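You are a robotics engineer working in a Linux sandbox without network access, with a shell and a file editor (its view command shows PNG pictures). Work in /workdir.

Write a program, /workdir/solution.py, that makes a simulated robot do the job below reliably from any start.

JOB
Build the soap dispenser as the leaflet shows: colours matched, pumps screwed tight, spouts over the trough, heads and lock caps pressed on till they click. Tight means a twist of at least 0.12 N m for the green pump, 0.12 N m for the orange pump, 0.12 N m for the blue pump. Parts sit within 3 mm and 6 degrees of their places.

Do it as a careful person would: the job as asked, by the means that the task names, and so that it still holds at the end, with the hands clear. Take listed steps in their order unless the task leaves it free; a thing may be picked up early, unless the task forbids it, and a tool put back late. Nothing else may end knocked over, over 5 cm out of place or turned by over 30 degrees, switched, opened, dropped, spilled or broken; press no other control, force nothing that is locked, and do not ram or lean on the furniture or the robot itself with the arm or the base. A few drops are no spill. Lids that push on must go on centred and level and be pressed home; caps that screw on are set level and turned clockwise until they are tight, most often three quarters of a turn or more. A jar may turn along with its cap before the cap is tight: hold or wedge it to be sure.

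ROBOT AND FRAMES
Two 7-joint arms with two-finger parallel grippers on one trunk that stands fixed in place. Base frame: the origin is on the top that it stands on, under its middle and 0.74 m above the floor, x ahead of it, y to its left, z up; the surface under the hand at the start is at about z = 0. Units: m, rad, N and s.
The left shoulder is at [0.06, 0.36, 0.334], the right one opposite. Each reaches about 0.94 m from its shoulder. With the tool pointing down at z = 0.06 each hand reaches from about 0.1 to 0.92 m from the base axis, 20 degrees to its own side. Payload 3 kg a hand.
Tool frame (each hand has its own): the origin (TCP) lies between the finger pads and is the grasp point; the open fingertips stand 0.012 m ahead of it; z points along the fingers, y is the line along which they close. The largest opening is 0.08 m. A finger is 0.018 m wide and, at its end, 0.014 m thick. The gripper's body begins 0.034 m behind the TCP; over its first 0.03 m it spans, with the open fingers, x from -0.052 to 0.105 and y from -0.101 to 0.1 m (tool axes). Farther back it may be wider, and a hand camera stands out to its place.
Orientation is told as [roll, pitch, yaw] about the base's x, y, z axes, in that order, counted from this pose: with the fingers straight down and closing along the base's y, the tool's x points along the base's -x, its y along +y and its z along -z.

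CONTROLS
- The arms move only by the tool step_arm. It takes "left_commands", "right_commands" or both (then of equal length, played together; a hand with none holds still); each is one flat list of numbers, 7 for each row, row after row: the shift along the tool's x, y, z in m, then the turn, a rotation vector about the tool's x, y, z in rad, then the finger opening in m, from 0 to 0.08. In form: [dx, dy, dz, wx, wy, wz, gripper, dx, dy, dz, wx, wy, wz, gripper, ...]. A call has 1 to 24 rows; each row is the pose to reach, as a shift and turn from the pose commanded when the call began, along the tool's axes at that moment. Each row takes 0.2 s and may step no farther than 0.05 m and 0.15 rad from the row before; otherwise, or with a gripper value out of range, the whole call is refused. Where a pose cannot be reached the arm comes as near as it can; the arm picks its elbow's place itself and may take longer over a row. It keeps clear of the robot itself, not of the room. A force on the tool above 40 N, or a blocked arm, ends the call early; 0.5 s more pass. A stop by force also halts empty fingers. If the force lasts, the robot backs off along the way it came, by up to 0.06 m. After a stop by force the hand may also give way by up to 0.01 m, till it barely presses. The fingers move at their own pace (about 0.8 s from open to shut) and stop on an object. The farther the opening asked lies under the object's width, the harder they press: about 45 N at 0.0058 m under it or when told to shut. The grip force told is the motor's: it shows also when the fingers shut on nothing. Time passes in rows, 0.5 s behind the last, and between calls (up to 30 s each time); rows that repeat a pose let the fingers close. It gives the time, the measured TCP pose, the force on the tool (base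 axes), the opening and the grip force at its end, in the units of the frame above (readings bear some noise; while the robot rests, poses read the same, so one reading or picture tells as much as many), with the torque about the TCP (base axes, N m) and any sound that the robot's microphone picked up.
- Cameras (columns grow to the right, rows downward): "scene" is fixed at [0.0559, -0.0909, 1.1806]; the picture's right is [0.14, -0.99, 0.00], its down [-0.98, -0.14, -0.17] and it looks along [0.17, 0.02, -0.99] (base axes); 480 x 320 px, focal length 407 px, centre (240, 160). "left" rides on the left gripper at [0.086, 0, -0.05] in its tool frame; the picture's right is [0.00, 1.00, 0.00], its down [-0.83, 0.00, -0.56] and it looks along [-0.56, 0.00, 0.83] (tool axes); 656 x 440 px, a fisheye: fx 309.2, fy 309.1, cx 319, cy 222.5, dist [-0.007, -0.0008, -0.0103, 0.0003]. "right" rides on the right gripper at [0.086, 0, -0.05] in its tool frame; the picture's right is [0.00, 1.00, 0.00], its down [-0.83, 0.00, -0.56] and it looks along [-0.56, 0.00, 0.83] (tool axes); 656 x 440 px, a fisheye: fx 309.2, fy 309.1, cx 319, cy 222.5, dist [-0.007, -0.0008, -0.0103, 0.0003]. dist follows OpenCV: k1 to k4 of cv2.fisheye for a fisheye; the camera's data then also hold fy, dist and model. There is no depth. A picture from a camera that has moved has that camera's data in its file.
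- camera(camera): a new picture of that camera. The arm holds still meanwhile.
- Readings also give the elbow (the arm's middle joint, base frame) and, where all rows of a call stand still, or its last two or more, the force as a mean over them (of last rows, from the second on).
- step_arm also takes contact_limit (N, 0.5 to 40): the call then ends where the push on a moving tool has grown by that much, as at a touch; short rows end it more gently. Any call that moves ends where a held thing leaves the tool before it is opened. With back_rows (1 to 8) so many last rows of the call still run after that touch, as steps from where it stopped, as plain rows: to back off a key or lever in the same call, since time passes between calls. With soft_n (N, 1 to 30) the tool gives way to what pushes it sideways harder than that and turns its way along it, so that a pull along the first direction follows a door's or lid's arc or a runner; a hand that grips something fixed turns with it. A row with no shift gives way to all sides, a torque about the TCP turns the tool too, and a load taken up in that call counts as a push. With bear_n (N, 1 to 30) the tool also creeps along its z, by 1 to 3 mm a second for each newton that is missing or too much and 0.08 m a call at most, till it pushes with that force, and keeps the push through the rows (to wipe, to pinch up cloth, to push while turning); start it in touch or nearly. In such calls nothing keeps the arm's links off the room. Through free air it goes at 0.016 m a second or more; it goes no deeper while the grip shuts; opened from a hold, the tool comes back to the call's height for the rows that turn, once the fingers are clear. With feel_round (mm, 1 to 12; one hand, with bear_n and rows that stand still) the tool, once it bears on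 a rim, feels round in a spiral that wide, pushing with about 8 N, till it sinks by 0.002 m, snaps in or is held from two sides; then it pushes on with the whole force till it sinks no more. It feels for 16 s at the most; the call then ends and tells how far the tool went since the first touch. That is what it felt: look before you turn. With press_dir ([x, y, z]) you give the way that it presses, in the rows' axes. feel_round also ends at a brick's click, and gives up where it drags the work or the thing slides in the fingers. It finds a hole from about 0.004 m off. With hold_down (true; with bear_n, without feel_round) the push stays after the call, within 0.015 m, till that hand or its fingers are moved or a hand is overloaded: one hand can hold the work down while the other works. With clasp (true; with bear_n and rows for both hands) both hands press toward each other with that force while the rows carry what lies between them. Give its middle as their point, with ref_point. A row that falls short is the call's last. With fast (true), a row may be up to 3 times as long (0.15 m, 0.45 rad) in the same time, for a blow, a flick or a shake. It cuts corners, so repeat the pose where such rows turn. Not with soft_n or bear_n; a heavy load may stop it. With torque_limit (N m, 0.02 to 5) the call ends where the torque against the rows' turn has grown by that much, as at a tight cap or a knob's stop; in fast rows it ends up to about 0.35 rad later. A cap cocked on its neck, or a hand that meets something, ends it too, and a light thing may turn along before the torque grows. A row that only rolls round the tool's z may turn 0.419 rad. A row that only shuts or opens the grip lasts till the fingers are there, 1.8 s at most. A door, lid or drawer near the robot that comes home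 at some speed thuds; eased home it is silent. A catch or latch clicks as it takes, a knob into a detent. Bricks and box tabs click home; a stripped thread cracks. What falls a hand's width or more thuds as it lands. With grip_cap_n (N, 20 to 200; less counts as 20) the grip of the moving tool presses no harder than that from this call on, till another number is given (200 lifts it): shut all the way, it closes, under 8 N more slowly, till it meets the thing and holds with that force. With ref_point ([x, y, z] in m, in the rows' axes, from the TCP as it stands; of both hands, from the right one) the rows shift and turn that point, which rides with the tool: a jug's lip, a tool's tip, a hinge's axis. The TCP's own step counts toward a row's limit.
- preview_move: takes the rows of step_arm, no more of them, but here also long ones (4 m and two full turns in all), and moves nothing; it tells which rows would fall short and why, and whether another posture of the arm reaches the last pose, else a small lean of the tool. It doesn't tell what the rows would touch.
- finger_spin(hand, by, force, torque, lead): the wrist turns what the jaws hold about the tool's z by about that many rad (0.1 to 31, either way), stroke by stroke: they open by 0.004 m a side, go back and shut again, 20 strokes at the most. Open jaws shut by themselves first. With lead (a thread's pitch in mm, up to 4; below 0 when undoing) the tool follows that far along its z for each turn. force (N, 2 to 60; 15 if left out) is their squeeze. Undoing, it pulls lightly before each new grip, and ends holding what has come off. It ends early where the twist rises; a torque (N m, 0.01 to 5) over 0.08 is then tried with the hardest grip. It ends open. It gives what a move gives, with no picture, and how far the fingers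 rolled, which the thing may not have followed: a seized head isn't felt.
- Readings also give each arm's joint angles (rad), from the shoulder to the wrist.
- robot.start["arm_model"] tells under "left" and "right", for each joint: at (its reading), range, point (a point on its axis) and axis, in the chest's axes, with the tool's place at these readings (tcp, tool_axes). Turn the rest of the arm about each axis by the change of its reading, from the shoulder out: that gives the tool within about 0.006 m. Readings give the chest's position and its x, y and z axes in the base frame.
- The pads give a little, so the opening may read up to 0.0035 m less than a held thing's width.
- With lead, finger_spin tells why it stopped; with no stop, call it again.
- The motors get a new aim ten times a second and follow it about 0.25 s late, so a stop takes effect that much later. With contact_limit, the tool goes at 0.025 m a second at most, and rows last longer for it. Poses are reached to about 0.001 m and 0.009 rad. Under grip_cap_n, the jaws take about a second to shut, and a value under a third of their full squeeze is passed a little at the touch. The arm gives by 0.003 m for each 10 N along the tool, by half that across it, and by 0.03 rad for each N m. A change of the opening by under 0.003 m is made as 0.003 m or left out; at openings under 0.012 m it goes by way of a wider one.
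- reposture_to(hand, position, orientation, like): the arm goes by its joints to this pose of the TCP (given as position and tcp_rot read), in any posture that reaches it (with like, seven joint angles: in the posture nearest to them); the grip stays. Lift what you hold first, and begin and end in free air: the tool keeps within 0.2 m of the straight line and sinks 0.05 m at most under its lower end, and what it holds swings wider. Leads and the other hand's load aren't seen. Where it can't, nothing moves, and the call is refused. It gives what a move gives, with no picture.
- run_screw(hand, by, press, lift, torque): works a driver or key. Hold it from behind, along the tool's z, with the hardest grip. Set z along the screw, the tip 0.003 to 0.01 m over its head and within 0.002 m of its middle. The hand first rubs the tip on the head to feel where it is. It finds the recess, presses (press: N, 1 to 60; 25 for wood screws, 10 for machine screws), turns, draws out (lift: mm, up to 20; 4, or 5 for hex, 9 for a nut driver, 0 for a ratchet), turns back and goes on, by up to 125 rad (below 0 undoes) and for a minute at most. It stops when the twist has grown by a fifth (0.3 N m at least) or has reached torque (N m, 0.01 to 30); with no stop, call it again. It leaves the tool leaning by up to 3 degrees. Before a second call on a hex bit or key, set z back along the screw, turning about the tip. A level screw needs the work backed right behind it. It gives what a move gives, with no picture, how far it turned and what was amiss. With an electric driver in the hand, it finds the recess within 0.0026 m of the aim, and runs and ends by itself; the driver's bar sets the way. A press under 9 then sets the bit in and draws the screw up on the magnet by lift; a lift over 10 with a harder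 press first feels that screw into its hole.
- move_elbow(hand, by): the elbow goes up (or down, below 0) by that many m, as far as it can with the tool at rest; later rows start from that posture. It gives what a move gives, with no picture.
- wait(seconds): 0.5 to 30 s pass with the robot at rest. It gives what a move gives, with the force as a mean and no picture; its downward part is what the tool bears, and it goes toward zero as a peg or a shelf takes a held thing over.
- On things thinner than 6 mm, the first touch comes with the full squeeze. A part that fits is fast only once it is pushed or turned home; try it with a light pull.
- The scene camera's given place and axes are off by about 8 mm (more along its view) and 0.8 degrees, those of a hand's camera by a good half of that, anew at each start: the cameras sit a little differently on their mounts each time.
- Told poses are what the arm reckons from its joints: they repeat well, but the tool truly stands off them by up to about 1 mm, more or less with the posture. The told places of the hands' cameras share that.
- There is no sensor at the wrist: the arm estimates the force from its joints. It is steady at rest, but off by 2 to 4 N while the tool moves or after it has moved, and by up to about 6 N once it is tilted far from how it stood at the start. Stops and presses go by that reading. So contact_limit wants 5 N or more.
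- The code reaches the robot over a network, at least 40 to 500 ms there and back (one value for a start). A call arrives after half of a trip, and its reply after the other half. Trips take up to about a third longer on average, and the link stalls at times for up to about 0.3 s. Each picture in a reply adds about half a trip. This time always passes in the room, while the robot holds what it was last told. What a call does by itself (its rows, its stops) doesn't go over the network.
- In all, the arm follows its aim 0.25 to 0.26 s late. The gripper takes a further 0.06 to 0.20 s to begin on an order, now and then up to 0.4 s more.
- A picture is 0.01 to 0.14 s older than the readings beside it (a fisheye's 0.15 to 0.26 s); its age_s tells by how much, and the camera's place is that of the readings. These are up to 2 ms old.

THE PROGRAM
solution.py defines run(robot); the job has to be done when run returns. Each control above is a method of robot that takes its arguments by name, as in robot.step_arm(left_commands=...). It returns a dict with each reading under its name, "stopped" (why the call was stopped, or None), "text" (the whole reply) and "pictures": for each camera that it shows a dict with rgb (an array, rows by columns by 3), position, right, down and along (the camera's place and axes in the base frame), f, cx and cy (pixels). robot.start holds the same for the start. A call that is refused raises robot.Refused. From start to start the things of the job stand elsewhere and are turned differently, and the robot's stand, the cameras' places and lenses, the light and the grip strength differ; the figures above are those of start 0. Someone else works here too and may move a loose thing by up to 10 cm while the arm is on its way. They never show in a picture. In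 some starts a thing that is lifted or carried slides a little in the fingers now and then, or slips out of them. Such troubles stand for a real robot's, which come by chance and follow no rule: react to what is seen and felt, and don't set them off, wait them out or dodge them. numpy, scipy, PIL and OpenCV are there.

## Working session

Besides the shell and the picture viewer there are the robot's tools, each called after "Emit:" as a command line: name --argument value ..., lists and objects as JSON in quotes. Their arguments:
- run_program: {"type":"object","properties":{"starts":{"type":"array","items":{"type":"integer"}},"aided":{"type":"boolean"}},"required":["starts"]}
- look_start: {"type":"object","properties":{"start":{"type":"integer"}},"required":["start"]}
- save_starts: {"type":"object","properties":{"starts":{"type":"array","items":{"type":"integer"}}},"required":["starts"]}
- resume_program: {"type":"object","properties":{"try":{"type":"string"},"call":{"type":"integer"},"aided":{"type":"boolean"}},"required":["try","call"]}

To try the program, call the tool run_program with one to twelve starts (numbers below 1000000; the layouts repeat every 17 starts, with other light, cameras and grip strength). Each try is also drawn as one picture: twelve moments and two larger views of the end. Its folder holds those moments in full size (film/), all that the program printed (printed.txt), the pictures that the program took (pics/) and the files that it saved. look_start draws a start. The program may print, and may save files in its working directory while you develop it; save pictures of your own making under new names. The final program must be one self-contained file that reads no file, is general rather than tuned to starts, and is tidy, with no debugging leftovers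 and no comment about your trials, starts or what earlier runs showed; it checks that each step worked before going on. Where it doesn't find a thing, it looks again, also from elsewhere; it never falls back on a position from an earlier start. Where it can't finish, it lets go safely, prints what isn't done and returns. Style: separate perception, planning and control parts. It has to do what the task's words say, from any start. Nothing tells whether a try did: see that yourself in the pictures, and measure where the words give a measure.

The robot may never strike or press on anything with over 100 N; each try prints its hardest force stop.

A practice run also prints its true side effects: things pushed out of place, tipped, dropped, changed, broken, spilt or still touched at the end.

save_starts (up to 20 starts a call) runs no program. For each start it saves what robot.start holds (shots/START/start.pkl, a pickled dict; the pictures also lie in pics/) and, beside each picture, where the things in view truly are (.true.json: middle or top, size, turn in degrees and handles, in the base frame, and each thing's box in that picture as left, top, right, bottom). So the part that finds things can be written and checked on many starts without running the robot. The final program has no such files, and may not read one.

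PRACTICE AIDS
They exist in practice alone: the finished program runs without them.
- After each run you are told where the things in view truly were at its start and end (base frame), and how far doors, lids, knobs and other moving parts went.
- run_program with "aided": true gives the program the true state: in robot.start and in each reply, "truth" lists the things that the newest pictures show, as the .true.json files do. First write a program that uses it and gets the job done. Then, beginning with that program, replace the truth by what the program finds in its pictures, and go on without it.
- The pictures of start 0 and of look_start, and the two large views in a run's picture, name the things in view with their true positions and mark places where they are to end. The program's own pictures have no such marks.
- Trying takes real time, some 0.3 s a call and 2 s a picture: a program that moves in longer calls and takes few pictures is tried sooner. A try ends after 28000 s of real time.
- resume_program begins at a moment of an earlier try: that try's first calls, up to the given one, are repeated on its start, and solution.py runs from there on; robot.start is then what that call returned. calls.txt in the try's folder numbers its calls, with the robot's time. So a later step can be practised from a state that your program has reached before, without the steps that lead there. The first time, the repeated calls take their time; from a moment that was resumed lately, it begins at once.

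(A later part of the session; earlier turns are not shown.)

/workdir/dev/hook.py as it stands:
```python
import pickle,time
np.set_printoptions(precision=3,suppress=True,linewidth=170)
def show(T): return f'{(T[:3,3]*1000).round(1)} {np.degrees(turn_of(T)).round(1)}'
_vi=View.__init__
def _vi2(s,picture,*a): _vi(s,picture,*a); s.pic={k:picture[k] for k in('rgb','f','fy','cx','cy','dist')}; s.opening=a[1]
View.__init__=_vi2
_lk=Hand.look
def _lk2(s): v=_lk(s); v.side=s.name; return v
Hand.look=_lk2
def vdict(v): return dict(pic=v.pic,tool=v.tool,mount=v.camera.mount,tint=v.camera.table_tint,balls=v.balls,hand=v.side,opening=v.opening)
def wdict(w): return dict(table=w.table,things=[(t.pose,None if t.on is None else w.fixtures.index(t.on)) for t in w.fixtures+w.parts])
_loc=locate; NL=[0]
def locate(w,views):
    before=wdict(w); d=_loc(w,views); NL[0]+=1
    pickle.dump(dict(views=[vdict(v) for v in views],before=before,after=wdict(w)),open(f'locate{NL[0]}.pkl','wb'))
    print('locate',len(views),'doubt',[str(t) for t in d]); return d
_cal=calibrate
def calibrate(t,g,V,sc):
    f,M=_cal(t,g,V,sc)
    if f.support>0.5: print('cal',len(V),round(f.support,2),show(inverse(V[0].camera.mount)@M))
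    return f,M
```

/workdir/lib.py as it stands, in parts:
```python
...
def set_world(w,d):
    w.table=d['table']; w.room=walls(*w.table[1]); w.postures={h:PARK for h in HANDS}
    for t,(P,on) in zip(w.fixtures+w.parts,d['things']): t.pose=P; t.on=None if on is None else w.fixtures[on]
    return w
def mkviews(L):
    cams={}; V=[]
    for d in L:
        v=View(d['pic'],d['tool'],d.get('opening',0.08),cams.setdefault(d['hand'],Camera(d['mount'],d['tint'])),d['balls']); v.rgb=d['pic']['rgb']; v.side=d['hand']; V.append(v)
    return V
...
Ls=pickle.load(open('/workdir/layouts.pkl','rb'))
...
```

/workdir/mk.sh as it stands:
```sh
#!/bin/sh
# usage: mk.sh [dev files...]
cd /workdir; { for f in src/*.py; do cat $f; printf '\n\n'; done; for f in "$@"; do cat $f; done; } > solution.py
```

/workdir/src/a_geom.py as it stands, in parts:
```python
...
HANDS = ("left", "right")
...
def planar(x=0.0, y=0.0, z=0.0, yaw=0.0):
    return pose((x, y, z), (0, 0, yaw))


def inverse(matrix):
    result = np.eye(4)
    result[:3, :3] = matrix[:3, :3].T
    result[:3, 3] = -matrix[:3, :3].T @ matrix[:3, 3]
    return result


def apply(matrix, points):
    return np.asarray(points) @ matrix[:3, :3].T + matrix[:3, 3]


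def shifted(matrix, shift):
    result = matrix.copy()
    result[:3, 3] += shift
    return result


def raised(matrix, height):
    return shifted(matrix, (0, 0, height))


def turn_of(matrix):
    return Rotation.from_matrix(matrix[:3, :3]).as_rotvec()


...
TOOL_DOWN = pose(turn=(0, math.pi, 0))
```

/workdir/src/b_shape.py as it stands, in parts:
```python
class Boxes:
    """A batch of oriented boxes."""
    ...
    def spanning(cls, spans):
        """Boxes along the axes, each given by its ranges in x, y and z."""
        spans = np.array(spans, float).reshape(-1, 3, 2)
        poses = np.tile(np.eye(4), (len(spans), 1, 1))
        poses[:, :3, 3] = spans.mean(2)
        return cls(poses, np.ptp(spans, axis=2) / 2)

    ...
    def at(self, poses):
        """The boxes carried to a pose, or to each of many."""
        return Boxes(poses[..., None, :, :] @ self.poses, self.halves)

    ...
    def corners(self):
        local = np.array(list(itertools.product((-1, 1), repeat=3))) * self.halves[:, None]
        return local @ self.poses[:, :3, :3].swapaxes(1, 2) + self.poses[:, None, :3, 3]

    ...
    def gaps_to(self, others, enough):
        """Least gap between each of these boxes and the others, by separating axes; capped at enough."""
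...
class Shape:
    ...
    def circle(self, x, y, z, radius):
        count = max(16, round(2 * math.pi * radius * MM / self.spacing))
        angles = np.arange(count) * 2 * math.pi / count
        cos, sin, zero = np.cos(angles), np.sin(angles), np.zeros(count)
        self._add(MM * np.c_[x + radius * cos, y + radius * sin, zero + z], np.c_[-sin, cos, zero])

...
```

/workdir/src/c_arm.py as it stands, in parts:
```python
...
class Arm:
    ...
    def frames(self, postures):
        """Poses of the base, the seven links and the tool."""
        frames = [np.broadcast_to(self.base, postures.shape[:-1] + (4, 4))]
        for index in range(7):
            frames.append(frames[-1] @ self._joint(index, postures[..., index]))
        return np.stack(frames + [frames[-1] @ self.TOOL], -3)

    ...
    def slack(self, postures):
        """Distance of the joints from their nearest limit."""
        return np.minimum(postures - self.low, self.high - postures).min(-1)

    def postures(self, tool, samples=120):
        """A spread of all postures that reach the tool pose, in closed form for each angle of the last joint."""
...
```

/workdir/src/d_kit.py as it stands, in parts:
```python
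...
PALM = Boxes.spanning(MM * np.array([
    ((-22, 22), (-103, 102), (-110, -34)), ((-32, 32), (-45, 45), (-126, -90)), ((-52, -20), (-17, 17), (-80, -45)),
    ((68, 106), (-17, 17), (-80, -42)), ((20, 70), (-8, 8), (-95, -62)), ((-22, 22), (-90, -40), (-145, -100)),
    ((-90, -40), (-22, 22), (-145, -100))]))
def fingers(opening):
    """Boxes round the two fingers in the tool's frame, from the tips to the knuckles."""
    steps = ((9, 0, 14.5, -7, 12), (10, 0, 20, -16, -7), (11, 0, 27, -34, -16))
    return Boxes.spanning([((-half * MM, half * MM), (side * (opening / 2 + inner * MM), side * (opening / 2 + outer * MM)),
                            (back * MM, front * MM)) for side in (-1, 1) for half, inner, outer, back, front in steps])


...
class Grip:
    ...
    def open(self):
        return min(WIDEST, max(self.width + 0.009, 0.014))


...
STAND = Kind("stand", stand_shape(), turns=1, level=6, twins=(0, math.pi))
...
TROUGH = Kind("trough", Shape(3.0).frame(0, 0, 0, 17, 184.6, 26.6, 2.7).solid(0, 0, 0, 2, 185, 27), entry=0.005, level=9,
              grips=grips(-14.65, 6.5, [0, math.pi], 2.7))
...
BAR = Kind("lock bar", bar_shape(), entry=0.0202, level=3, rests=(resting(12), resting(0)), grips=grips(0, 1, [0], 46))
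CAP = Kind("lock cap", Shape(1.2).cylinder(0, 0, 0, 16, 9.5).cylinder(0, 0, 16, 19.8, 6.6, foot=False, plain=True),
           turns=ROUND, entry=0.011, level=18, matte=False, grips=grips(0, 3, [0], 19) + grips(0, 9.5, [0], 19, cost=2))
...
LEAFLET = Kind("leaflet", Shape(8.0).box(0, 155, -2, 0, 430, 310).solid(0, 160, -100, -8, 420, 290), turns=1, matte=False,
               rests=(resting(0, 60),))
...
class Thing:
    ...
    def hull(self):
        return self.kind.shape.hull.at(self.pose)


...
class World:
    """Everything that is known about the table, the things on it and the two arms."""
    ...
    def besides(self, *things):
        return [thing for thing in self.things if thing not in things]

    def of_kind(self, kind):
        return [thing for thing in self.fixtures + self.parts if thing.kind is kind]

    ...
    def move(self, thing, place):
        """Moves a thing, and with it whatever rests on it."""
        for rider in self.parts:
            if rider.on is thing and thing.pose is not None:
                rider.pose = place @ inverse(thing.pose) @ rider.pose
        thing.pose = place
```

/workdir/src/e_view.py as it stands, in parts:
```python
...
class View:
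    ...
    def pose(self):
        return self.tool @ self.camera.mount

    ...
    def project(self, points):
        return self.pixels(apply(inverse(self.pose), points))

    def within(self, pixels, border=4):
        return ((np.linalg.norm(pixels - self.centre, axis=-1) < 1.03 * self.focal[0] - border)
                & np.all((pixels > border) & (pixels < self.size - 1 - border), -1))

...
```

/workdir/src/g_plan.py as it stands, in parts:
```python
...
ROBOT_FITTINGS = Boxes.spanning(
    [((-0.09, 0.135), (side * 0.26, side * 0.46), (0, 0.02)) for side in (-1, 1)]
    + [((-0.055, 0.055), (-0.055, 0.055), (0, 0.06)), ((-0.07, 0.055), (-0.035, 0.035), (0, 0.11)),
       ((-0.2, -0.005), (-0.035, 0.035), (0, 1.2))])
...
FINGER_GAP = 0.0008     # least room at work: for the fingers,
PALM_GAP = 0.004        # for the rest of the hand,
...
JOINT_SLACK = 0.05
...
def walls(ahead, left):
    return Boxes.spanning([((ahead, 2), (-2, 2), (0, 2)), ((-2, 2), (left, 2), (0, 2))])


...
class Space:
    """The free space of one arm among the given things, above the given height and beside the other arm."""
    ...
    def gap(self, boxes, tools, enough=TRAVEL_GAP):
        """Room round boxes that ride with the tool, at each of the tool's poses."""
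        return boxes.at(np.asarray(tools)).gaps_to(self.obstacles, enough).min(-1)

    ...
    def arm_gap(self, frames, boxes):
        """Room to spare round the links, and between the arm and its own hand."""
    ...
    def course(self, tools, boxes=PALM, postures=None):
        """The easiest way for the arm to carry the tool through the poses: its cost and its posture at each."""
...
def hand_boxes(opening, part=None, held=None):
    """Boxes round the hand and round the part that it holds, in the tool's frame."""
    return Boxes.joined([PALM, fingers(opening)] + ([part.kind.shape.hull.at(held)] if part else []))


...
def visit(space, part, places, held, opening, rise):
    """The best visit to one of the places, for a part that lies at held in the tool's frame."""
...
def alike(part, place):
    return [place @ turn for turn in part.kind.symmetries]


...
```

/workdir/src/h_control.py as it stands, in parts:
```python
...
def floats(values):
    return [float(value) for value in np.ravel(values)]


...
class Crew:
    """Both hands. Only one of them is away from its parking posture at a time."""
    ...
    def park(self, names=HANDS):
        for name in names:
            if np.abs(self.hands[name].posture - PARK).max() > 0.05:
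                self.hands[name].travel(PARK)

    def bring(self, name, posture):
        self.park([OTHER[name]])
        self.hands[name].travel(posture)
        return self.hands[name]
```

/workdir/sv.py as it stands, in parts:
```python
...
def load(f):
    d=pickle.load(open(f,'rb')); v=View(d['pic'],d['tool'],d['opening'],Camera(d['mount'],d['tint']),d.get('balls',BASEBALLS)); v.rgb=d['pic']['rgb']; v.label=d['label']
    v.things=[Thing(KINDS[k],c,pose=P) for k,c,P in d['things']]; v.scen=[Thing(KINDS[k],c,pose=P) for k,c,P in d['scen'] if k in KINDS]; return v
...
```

```bash
cd /workdir && cat >> lib.py <<'E'
def found(i): return set_world(World(),pickle.load(open(f'/workdir/found{i}.pkl','rb')))
BGR={'green':(60,160,60),'orange':(0,130,255),'blue':(220,100,30),'wood':(120,170,200),'grey':(110,110,110)}
def topmap(w,label='',extra=(),sc=480,x=(-0.1,0.85),y=(-0.7,0.85)):
    im=np.full((int((x[1]-x[0])*sc),int((y[1]-y[0])*sc),3),255,np.uint8)
    def px(P): return np.c_[(y[1]-P[:,1])*sc,(x[1]-P[:,0])*sc]
    def draw(B,col,fill=True):
        for c in B.corners():
            h=cv2.convexHull((px(c)*16).astype(np.int32))
            cv2.fillConvexPoly(im,h,col,cv2.LINE_AA,4) if fill else cv2.polylines(im,[h],True,col,1,cv2.LINE_AA,4)
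    draw(w.room,(220,220,220)); draw(ROBOT_FITTINGS,(200,200,200))
    for s in(-1,1): cv2.circle(im,tuple(px(np.array([[0.06,0.36*s]]))[0].astype(int)),int(0.07*sc),(150,150,150),1)
    for t in w.things: draw(t.hull,BGR[t.tint] if t.kind not in(BAR,TROUGH,CAP) else (200,0,200),t.kind is not LEAFLET and t.kind is not STAND)
    for B,col in extra: draw(B,col,False)
    cv2.putText(im,label,(3,16),0,0.6,(0,0,0)); return im
def sheet(ims,cols=2,name='pics/a.png'):
    ims=list(ims)
    while len(ims)%cols: ims.append(ims[0]*0)
    cv2.imwrite(name,np.vstack([np.hstack(ims[i:i+cols]) for i in range(0,len(ims),cols)]))
E
python -c "
from lib import *
sheet([topmap(found(i),str(i),sc=420) for i in (1,2,3,4,6,7,8,9,10)],3)
sheet([topmap(found(i),str(i),sc=420) for i in (11,12,13,15,16,14,0,5)],3,'pics/b.png')"
```

```text
(no output)
```

View /workdir/pics/a.png

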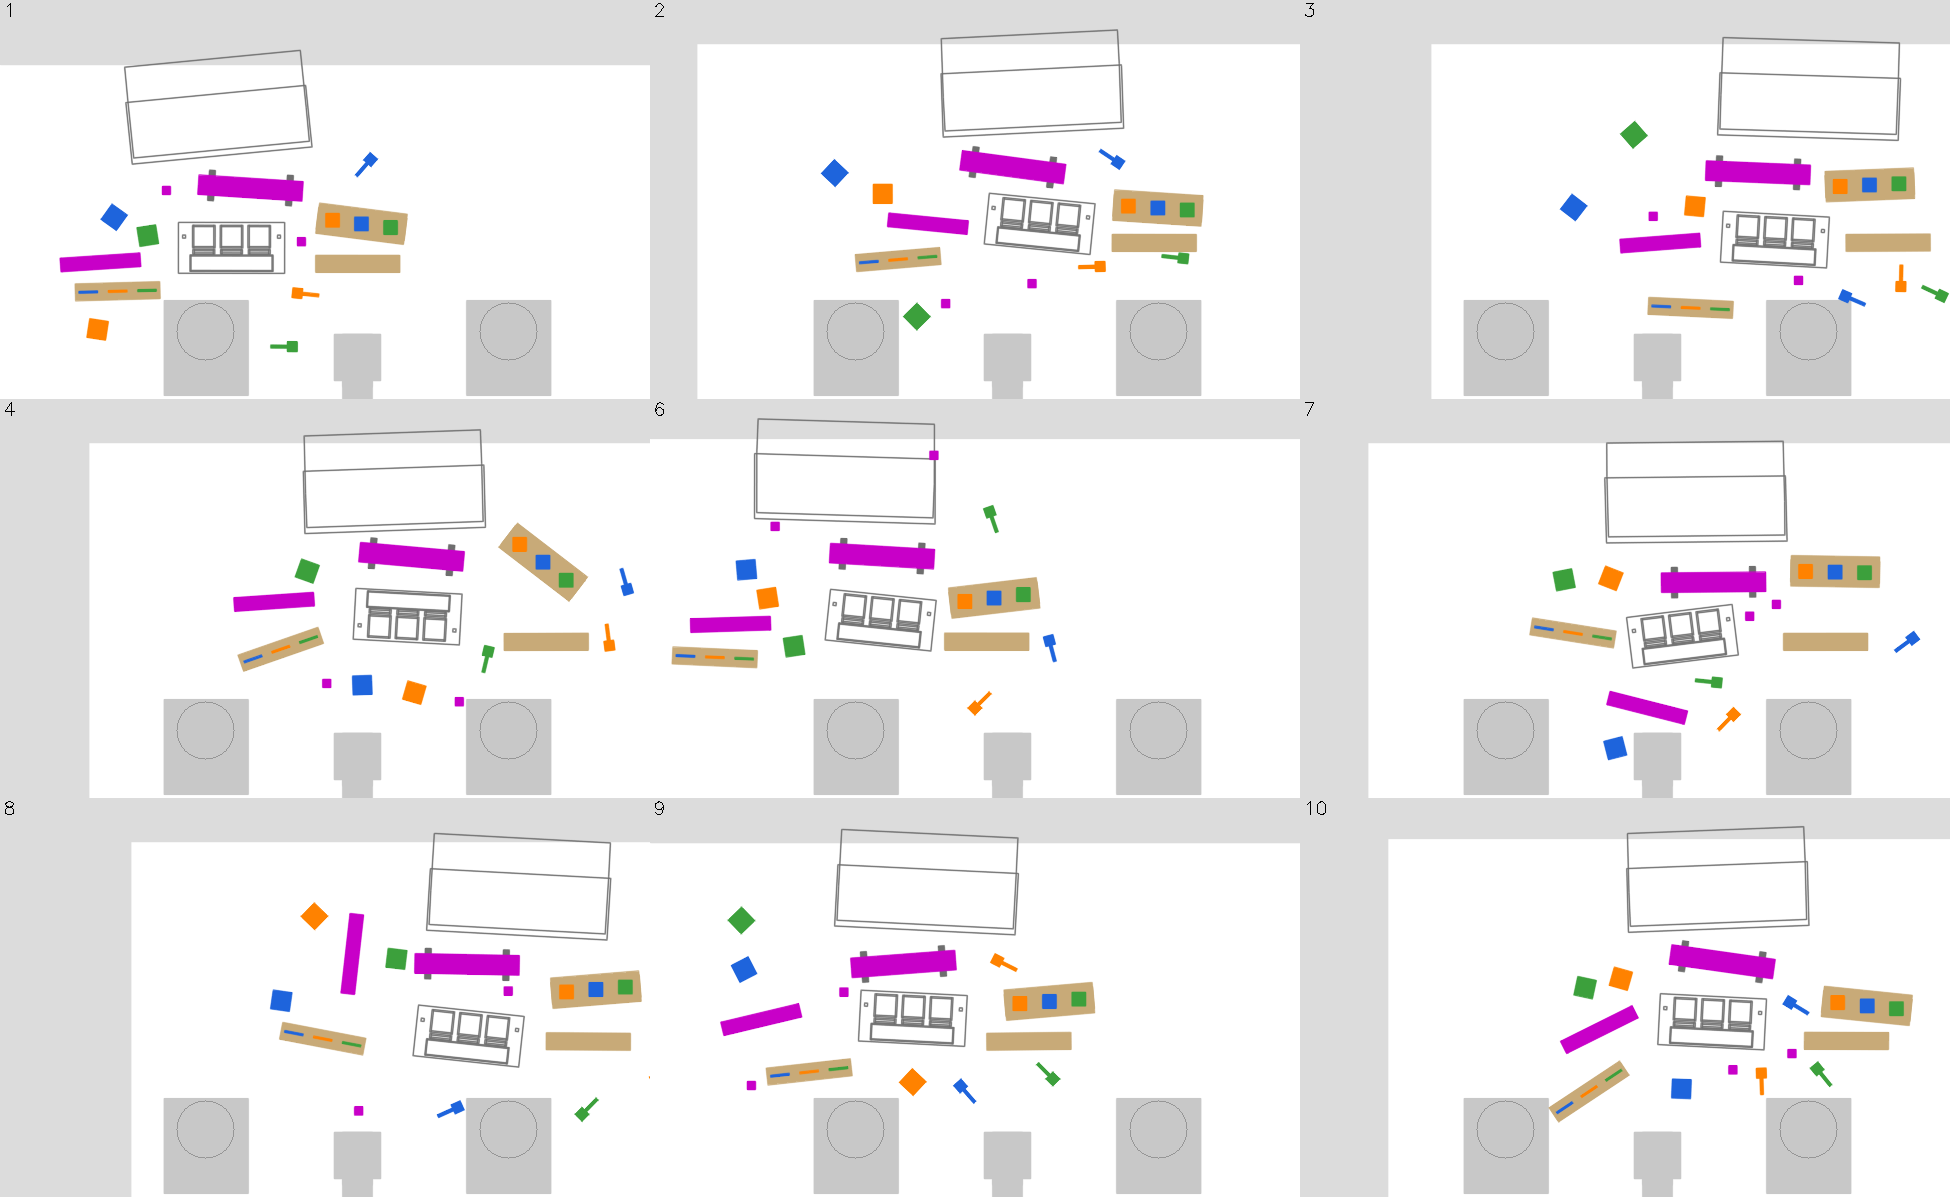

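View /workdir/pics/b.png

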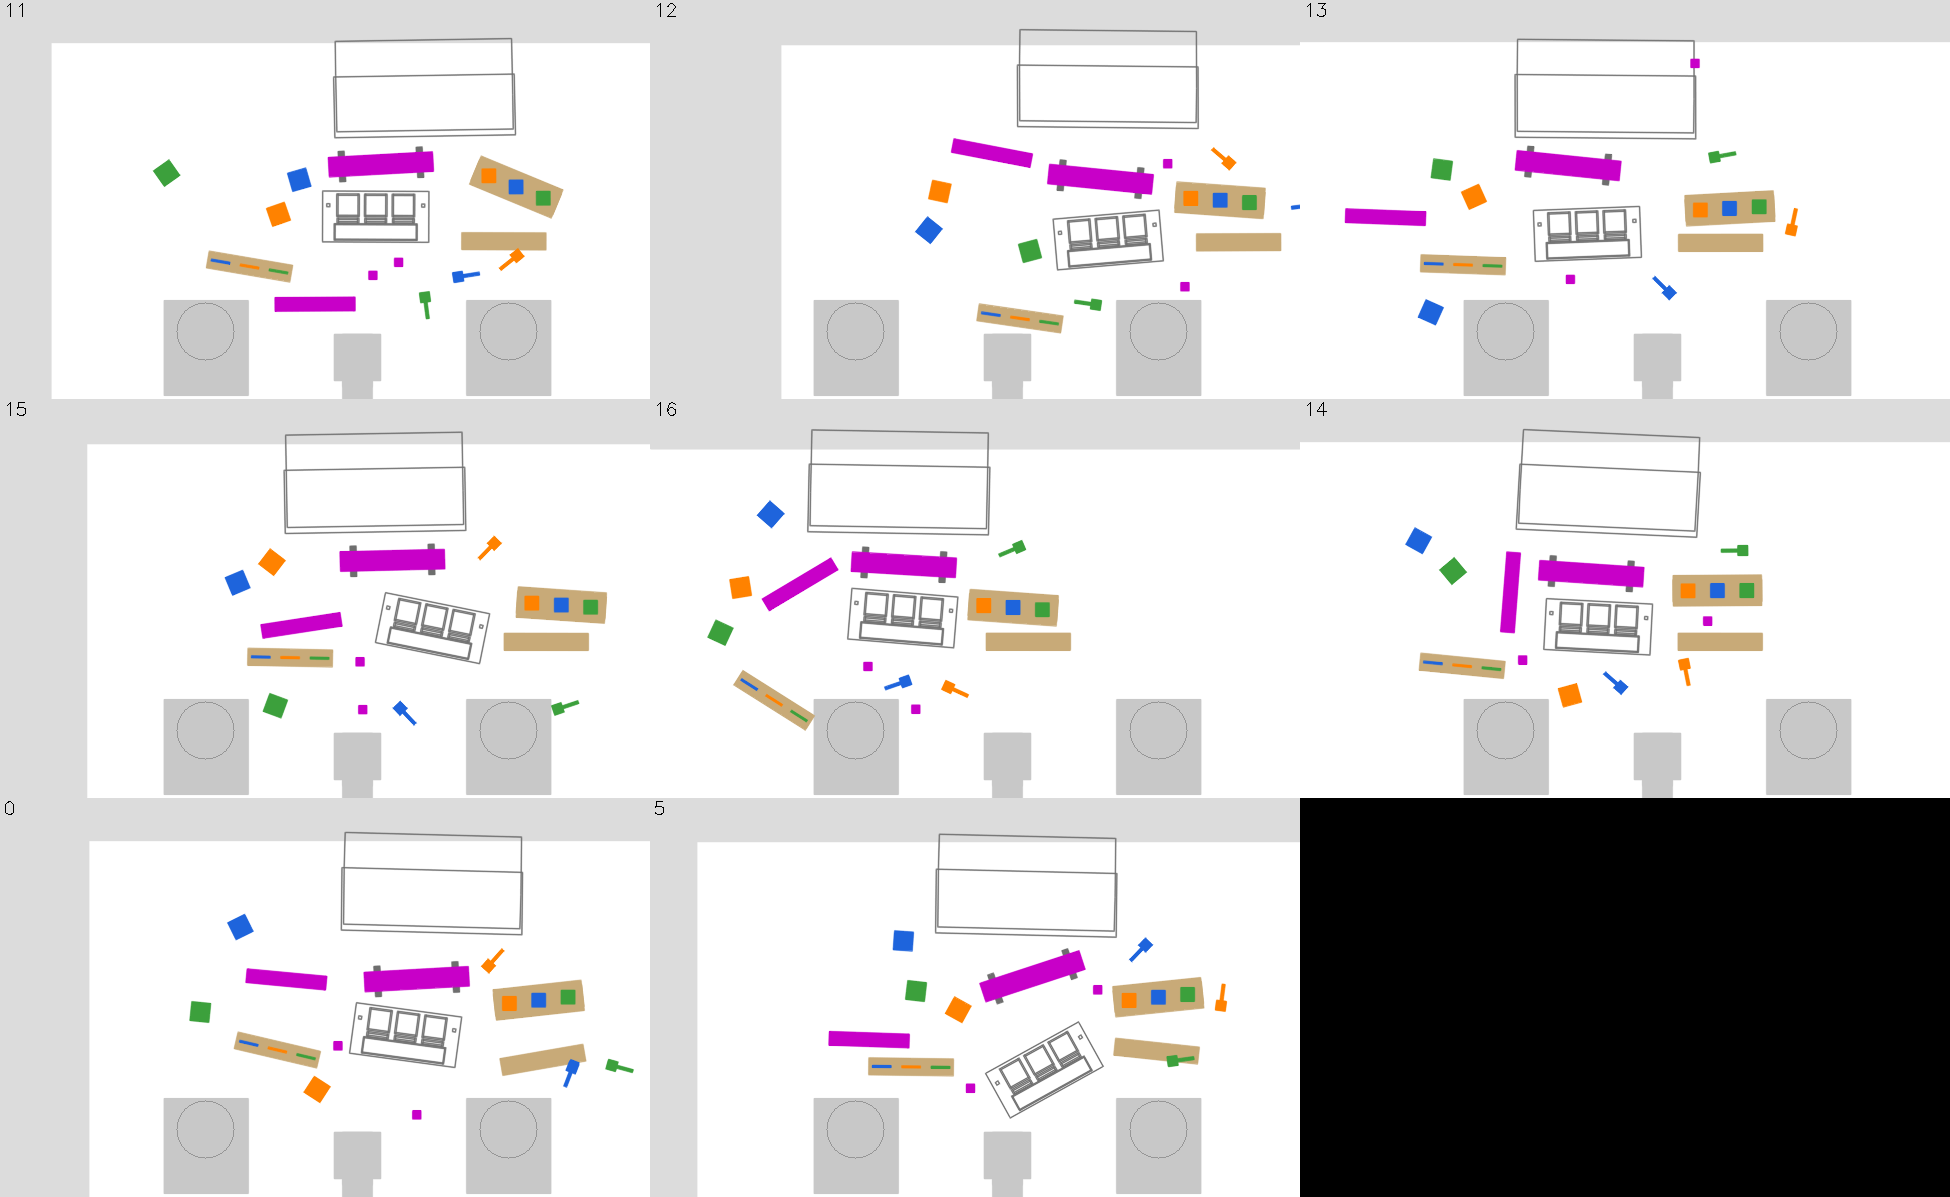

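```bash
cd /workdir && cat > t23.py <<'E'
from lib import *
import collections
def why(w,p,place,rise,hand):
    S=Space(w,hand,w.besides(p)); C=collections.Counter(); bestgap=(-1,)
    for k,g in enumerate(p.kind.grips):
        held=inverse(g.tool)
        if PALM.gaps_to(p.kind.shape.hull.at(held), 0.01).min() < PALM_GAP: continue
        for pl in alike(p,place):
            tool=pl@g.tool; a=S.gap(PALM,[tool],0.02)[0]; b=S.gap(fingers(g.open),[tool],0.01)[0]
            bestgap=max(bestgap,(round(min(a-PALM_GAP,b-FINGER_GAP),4),k,round(a,4),round(b,4)))
            if a<PALM_GAP: C['palm']+=1; continue
            if b<FINGER_GAP: C['finger']+=1; continue
            Q=S.arm.postures(tool); Q=Q[S.arm.slack(Q)>JOINT_SLACK]
            if not len(Q): C['ik']+=1; continue
            gp=S.arm_gap(S.arm.frames(Q),hand_boxes(g.open,p,held)).max()
            if gp<0: C['arm']+=1; C['armgap']=max(C.get('armgap',-999),round(gp*1000)); continue
            C['ok' if visit(S,p,[pl],held,g.open,rise) else 'way']+=1
    return dict(C),tuple(map(float,bestgap))
for i,k in ((4,7),(11,7),(13,7),(15,7),(2,13),(3,8),(3,15),(15,13),(9,14),(13,13),(7,3),(8,3),(10,3),(12,1)):
    w=found(i); p=w.parts[k]
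    print(i,p,(p.pose[:3,3]*1000).round())
    for h in HANDS: print('    ',h,why(w,p,p.pose,p.kind.lift,h))
for s in (6,30):
    for f in sorted(glob.glob(f'runs/022_start{s}/locate*.pkl')):
        w=set_world(World(),pickle.load(open(f,'rb'))['after']); print(f,[(c.pose[:2,3]*1000).round() for c in w.of_kind(CAP)],[(P[:2,3]*1000).round() for k,c,P in Ls[s%17] if k=='lock cap'])
E
python t23.py; cat runs/022_start6/printed.txt runs/022_start30/printed.txt | cut -c1-200 | head -20
```

```text
4 lock bar [ 476. -129.   13.]
     left ({'palm': 10}, (-0.006, 1.0, -0.002, 0.01))
     right ({'palm': 10}, (-0.006, 1.0, -0.002, 0.01))
11 lock bar [460. -56.  13.]
     left ({'palm': 10}, (-0.0089, 0.0, -0.0049, 0.01))
     right ({'palm': 10}, (-0.0089, 0.0, -0.0049, 0.01))
13 lock bar [457. 213.  12.]
     left ({'palm': 10}, (-0.0082, 1.0, -0.0042, 0.01))
     right ({'palm': 10}, (-0.0082, 1.0, -0.0042, 0.01))
15 lock bar [467. -83.  13.]
     left ({'palm': 10}, (-0.0026, 0.0, 0.0014, 0.01))
     right ({'palm': 10}, (-0.0026, 0.0, 0.0014, 0.01))
2 green pump head [ 236. -419.    1.]
     left ({'palm': 56}, (-0.0084, 49.0, -0.0044, -0.0023))
     right ({'palm': 50, 'finger': 6}, (-0.0031, 53.0, 0.0057, -0.0023))
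3 lock cap [ 184. -336.    1.]
     left ({'palm': 336}, (-0.0102, 12.0, -0.0062, 0.01))
     right ({'arm': 139, 'armgap': -10, 'ik': 50, 'palm': 147}, (0.0092, 10.0, 0.0183, 0.01))
3 blue pump head [ 146. -447.    0.]
     left ({'palm': 56}, (-0.0222, 39.0, -0.0182, -0.0138))
     right ({'finger': 41, 'palm': 15}, (-0.0116, 26.0, 0.0125, -0.0108))
15 green pump head [ 113. -477.   -1.]
     left ({'palm': 55, 'finger': 1}, (-0.0032, 32.0, 0.0037, -0.0024))
     right ({'finger': 31, 'palm': 19, 'ik': 4, 'arm': 2, 'armgap': -21}, (0.0015, 49.0, 0.02, 0.0023))
9 orange pump head [465.  24.   1.]
     left ({'palm': 56}, (-0.0036, 49.0, 0.0004, 0.007))
     right ({'palm': 56}, (-0.0036, 49.0, 0.0004, 0.007))
13 green pump head [ 477. -136.   -1.]
     left ({'palm': 56}, (-0.0023, 29.0, 0.0017, 0.0053))
     right ({'palm': 56}, (-0.0023, 29.0, 0.0017, 0.0053))
7 trough [116.  25.  -1.]
     left ({'palm': 16}, (-0.0115, 3.0, -0.0075, 0.0056))
     right ({'palm': 16}, (-0.0115, 3.0, -0.0075, 0.0056))
8 trough [480.  12.   1.]
     left ({'palm': 16}, (-0.008, 2.0, -0.004, 0.0076))
     right ({'palm': 16}, (-0.008, 2.0, -0.004, 0.0076))
10 trough [300. 138.   0.]
     left ({'palm': 16}, (-0.0062, 10.0, -0.0022, 0.0069))
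     right ({'palm': 16}, (-0.0062, 10.0, -0.0022, 0.0069))
12 orange name plate [ 93. -30.   5.]
     left ({'palm': 28}, (-0.0011, 10.0, 0.0029, 0.007))
     right ({'palm': 28}, (-0.0011, 10.0, 0.0029, 0.007))
runs/022_start6/locate1.pkl [array([717., 175.]), array([548., 553.])] [array([436., 491.]), array([116., 469.])]
runs/022_start30/locate1.pkl [array([186., 207.]), array([700., -89.])] [array([185., 208.]), array([68., 61.])]
cal 8 0.81 [ 2.   1.5 -3.7] [-0.1  0.   0.3]
cal 8 0.82 [ 1.7 -5.5  0.6] [ 0.1 -0.5 -0.4]
locate 12 doubt []
cal 8 0.79 [ 4.1 -2.4 -1.7] [-0.3  0.  -0.3]
cal 8 0.82 [-0.9 -0.8  9. ] [ 0.3 -0.2  0.2]
locate 12 doubt []
```

```bash
cd /workdir && cat >> lib.py <<'E'
def orthoview(v,c,half,z,px=500):
    g=np.linspace(half,-half,px); P=np.stack([c[0]+g[:,None]+0*g,c[1]+g[None,:]+0*g[:,None],z+0*g[:,None]+0*g],-1)
    im=cv2.remap(v.rgb,v.project(P).astype(np.float32),None,cv2.INTER_CUBIC); im=(255*(im/255.)**0.8).astype(np.uint8)[...,::-1].copy()
    for a in np.arange(-1,1,0.05):
        for ax in (0,1):
            k=int(round((c[ax]+half-a)/(2*half)*(px-1)))
            if 0<=k<px:
                s=im[k] if ax==0 else im[:,k]; s[::6]=(0,255,255)
                cv2.putText(im,f'{a*1000:.0f}',(0,k) if ax==0 else (k,10),0,0.35,(0,255,255))
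    return im
E
python - <<'E'
from lib import *
ims=[]
for run,c in (('022_start28',(0.08,-0.36)),('022_start32',(0.08,-0.36)),('022_start28',(0.0,0.0)),('022_start30',(0.0,0.0))):
    V=mkviews(pickle.load(open(f'runs/{run}/locate1.pkl','rb'))['views'])
    pt=np.array([[c[0]+0.06,c[1],0.02]]); V=[v for v in V if v.within(v.project(pt))[0]]
    V.sort(key=lambda v:np.linalg.norm(v.pose[:2,3]-pt[0,:2]))
    for v in V[:2]:
        im=orthoview(v,c,0.16,0.015 if c[1] else 0.0,480); cv2.putText(im,str((v.pose[:3,3]*1000).round()),(100,470),0,0.5,(0,0,255)); ims.append(im)
sheet(ims,4)
E
```

```text
(no output)
```

View /workdir/pics/a.png

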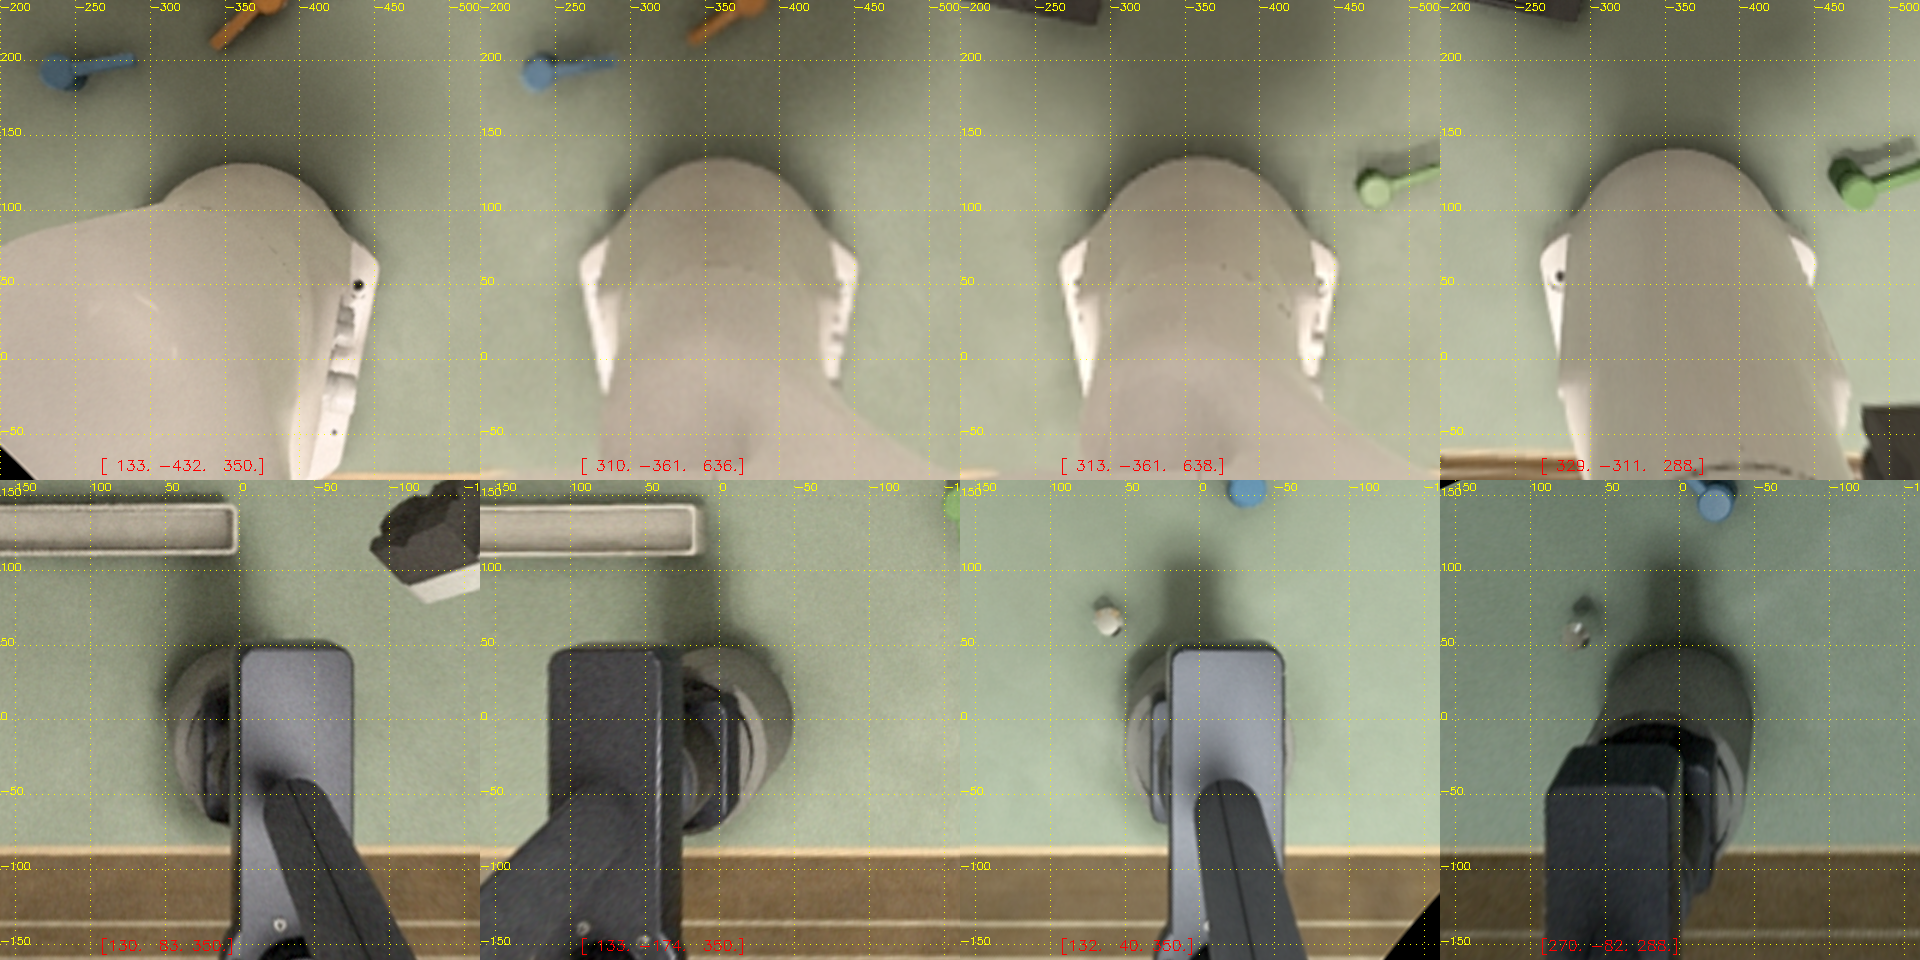

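```bash
cd /workdir && cat >> lib.py <<'E'
def wire(v,B,im,col=(0,255,255),sc=1):
    for c in B.corners():
        for i in range(8):
            for b in (1,2,4):
                if not i&b:
                    P=np.linspace(c[i],c[i|b],40); ok=apply(inverse(v.pose),P)[:,2]>0.01; u=v.project(P)[ok]*sc
                    if len(u)>1: cv2.polylines(im,[(u*16).astype(np.int32)],False,col,1,cv2.LINE_AA,4)
    return im
def bright(v,sc=1): return cv2.resize((255*(v.rgb/255.)**0.7).astype(np.uint8)[...,::-1],None,fx=sc,fy=sc,interpolation=cv2.INTER_CUBIC)
E
python - <<'E'
from lib import *
ims=[]
B=Boxes.spanning([((-0.05,0.05),(-0.05,0.05),(0,0.045)),((-0.09,0.075),(-0.027,0.027),(0.092,0.11)),((-0.013,0.013),(-0.013,0.013),(0.11,0.6))])
for run in ('022_start30','022_start29','022_start33'):
    V=mkviews(pickle.load(open(f'runs/{run}/locate1.pkl','rb'))['views'])
    pt=np.array([[0,0,0.15]]); V=[v for v in V if v.within(v.project(pt),30)[0]]
    V.sort(key=lambda v:np.linalg.norm(v.pose[:3,3]-pt[0]))
    for v in (V[0],V[len(V)//2],V[-1]):
        im=wire(v,B,bright(v)); cv2.putText(im,str((v.pose[:3,3]*1000).round()),(100,430),0,0.5,(0,0,255)); ims.append(im)
sheet(ims,3)
E
```

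```text
(no output)
```

View /workdir/pics/a.png

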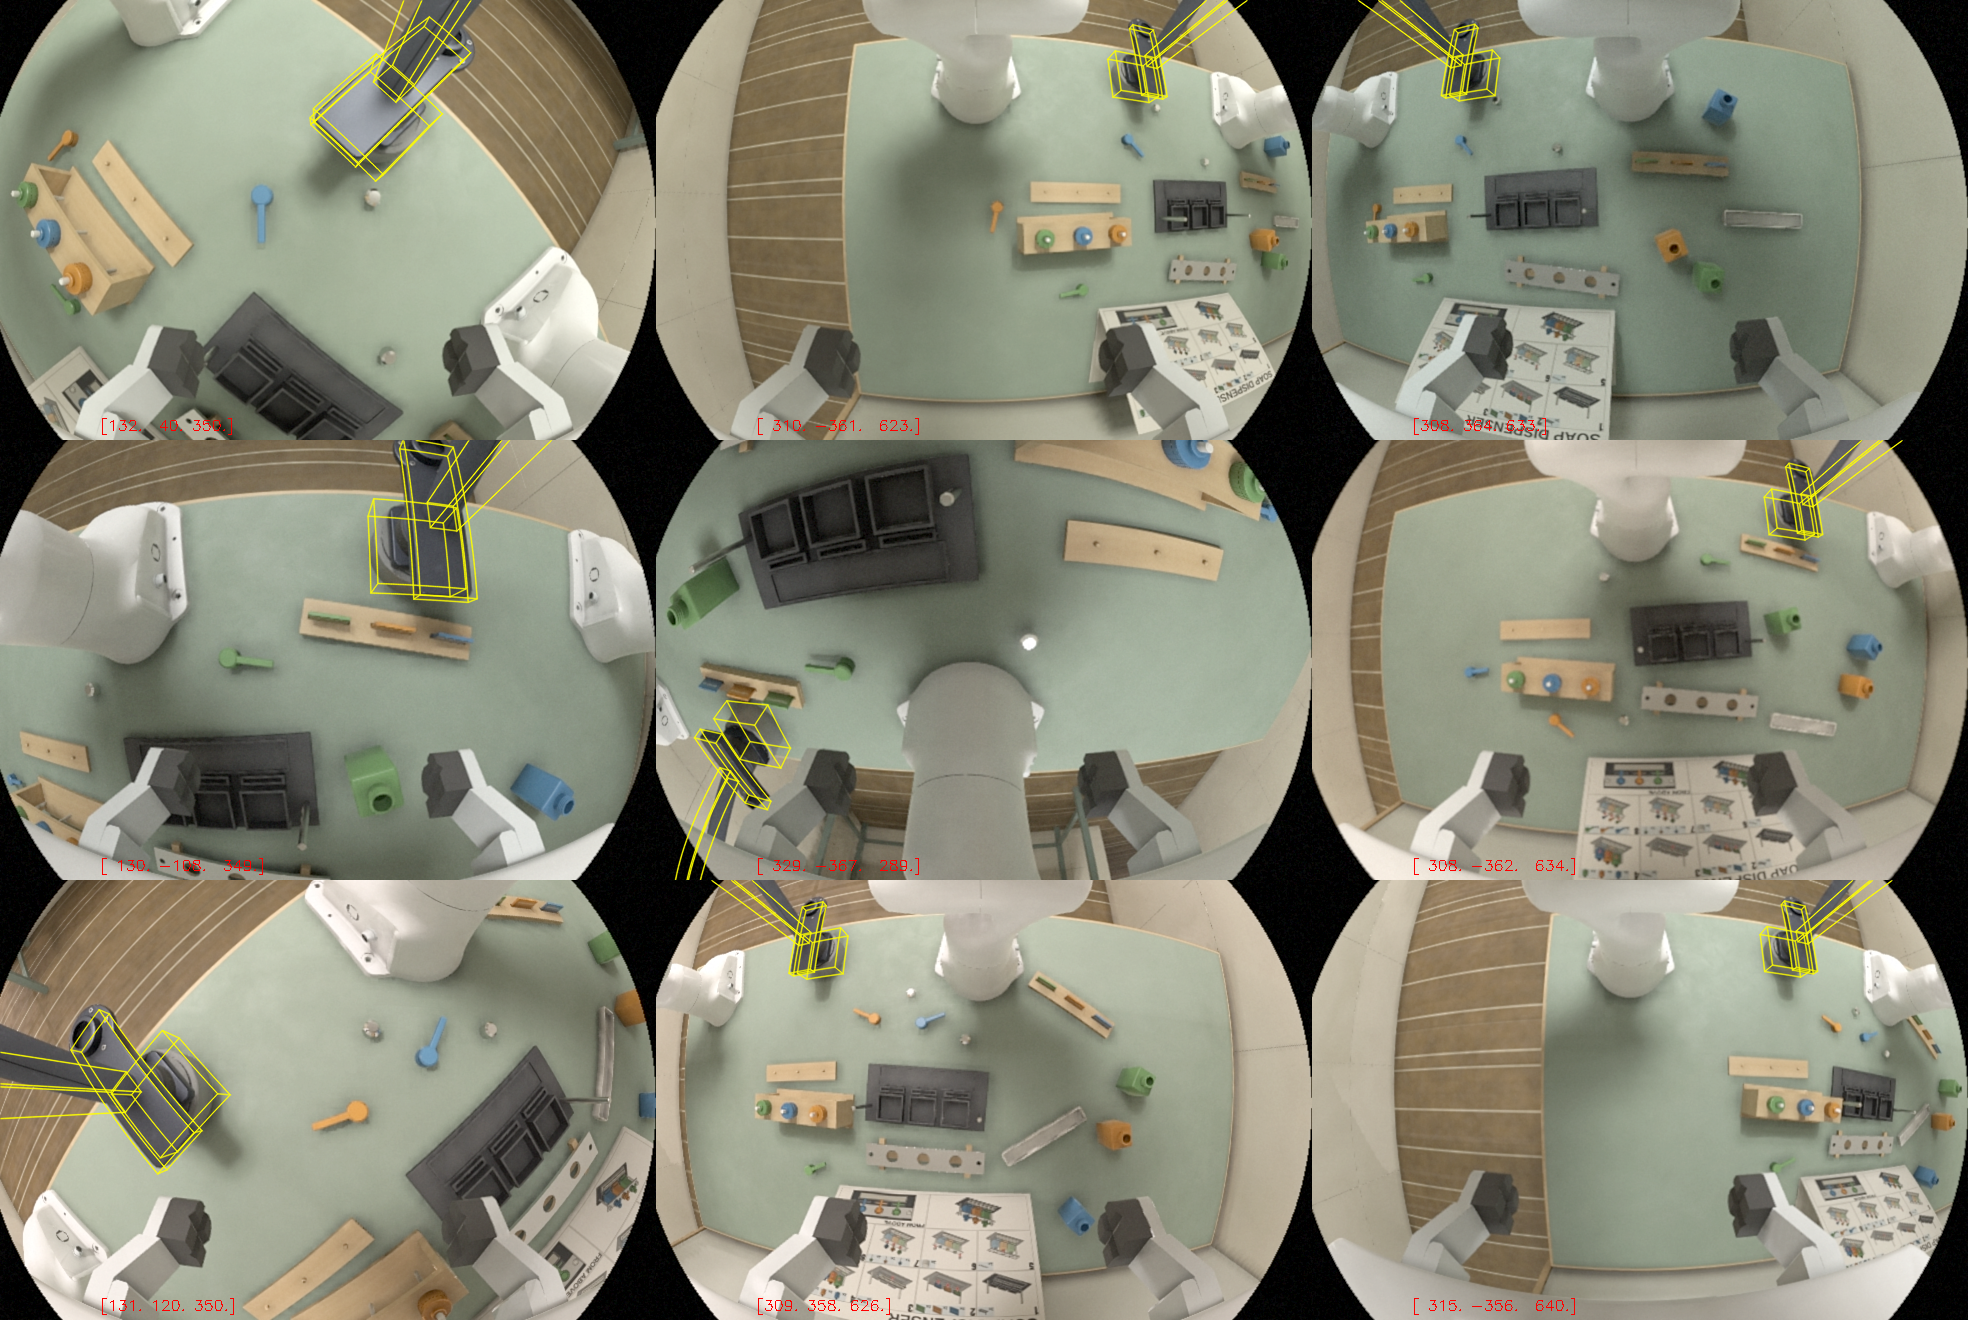

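```bash
cd /workdir && cat > dev/e19.py <<'E'
def prev(H,tools):
    steps=[inverse(H.aim)@t for t in tools]
    rows=[[*s[:3,3],*turn_of(s),0.03] for s in steps]
    r=H.robot.preview_move(**{f'{H.name}_commands':floats(rows)}); return r
def run(robot):
    w=World(); C=Crew(robot,w); w.room=walls(0.75,0.6)
    for H in C: H.move(raised(H.aim,0.1))
    C.park()
    L=C.hands['left']; R=C.hands['right']
    def go(H,T):
        S=Space(w,H.name,[],0.13); C.bring(H.name,S.course([T])[1][-1])
    # pole slab, palm along y, camera outward / black box inward
    T=planar(0.22,0,0.2,math.pi)@TOOL_DOWN; go(L,T)
    r=prev(L,[raised(T,-0.15)]+[shifted(T,(-0.04-0.005*k,0,-0.15)) for k in range(23)]); print('slab x=180-5k, black box leads by 52\n',r['text'][:900],list(r))
    r=prev(L,[raised(T,-0.15)]+[shifted(T,(-0.04-0.005*k,-0.0,-0.15))@planar(yaw=0) for k in range(0)]+[shifted(T,(-0.09,0,-0.05-0.004*k)) for k in range(20)]); print('slab from above x=130 z=150-4k\n',r['text'][:600])
    T=planar(0.30,-0.33,0.2,math.pi)@TOOL_DOWN; go(L,T)
    T2=planar(0.27,-0.36,0.015,math.pi)@TOOL_DOWN
    r=prev(L,[raised(T2,0.1)]+[shifted(T2,(-0.005*k,0,0)) for k in range(23)]); print('right base x=270-5k, black box leads\n',r['text'][:900])
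    T=planar(0.30,-0.36,0.2,math.pi)@TOOL_DOWN; go(R,T)
    r=prev(R,[raised(T2,0.1)]+[shifted(T2,(-0.005*k,0,0)) for k in range(23)]); print('own base x=270-5k\n',r['text'][:900])
    C.park()
E
./mk.sh dev/hook.py dev/e19.py
```

```text
(no output)
```

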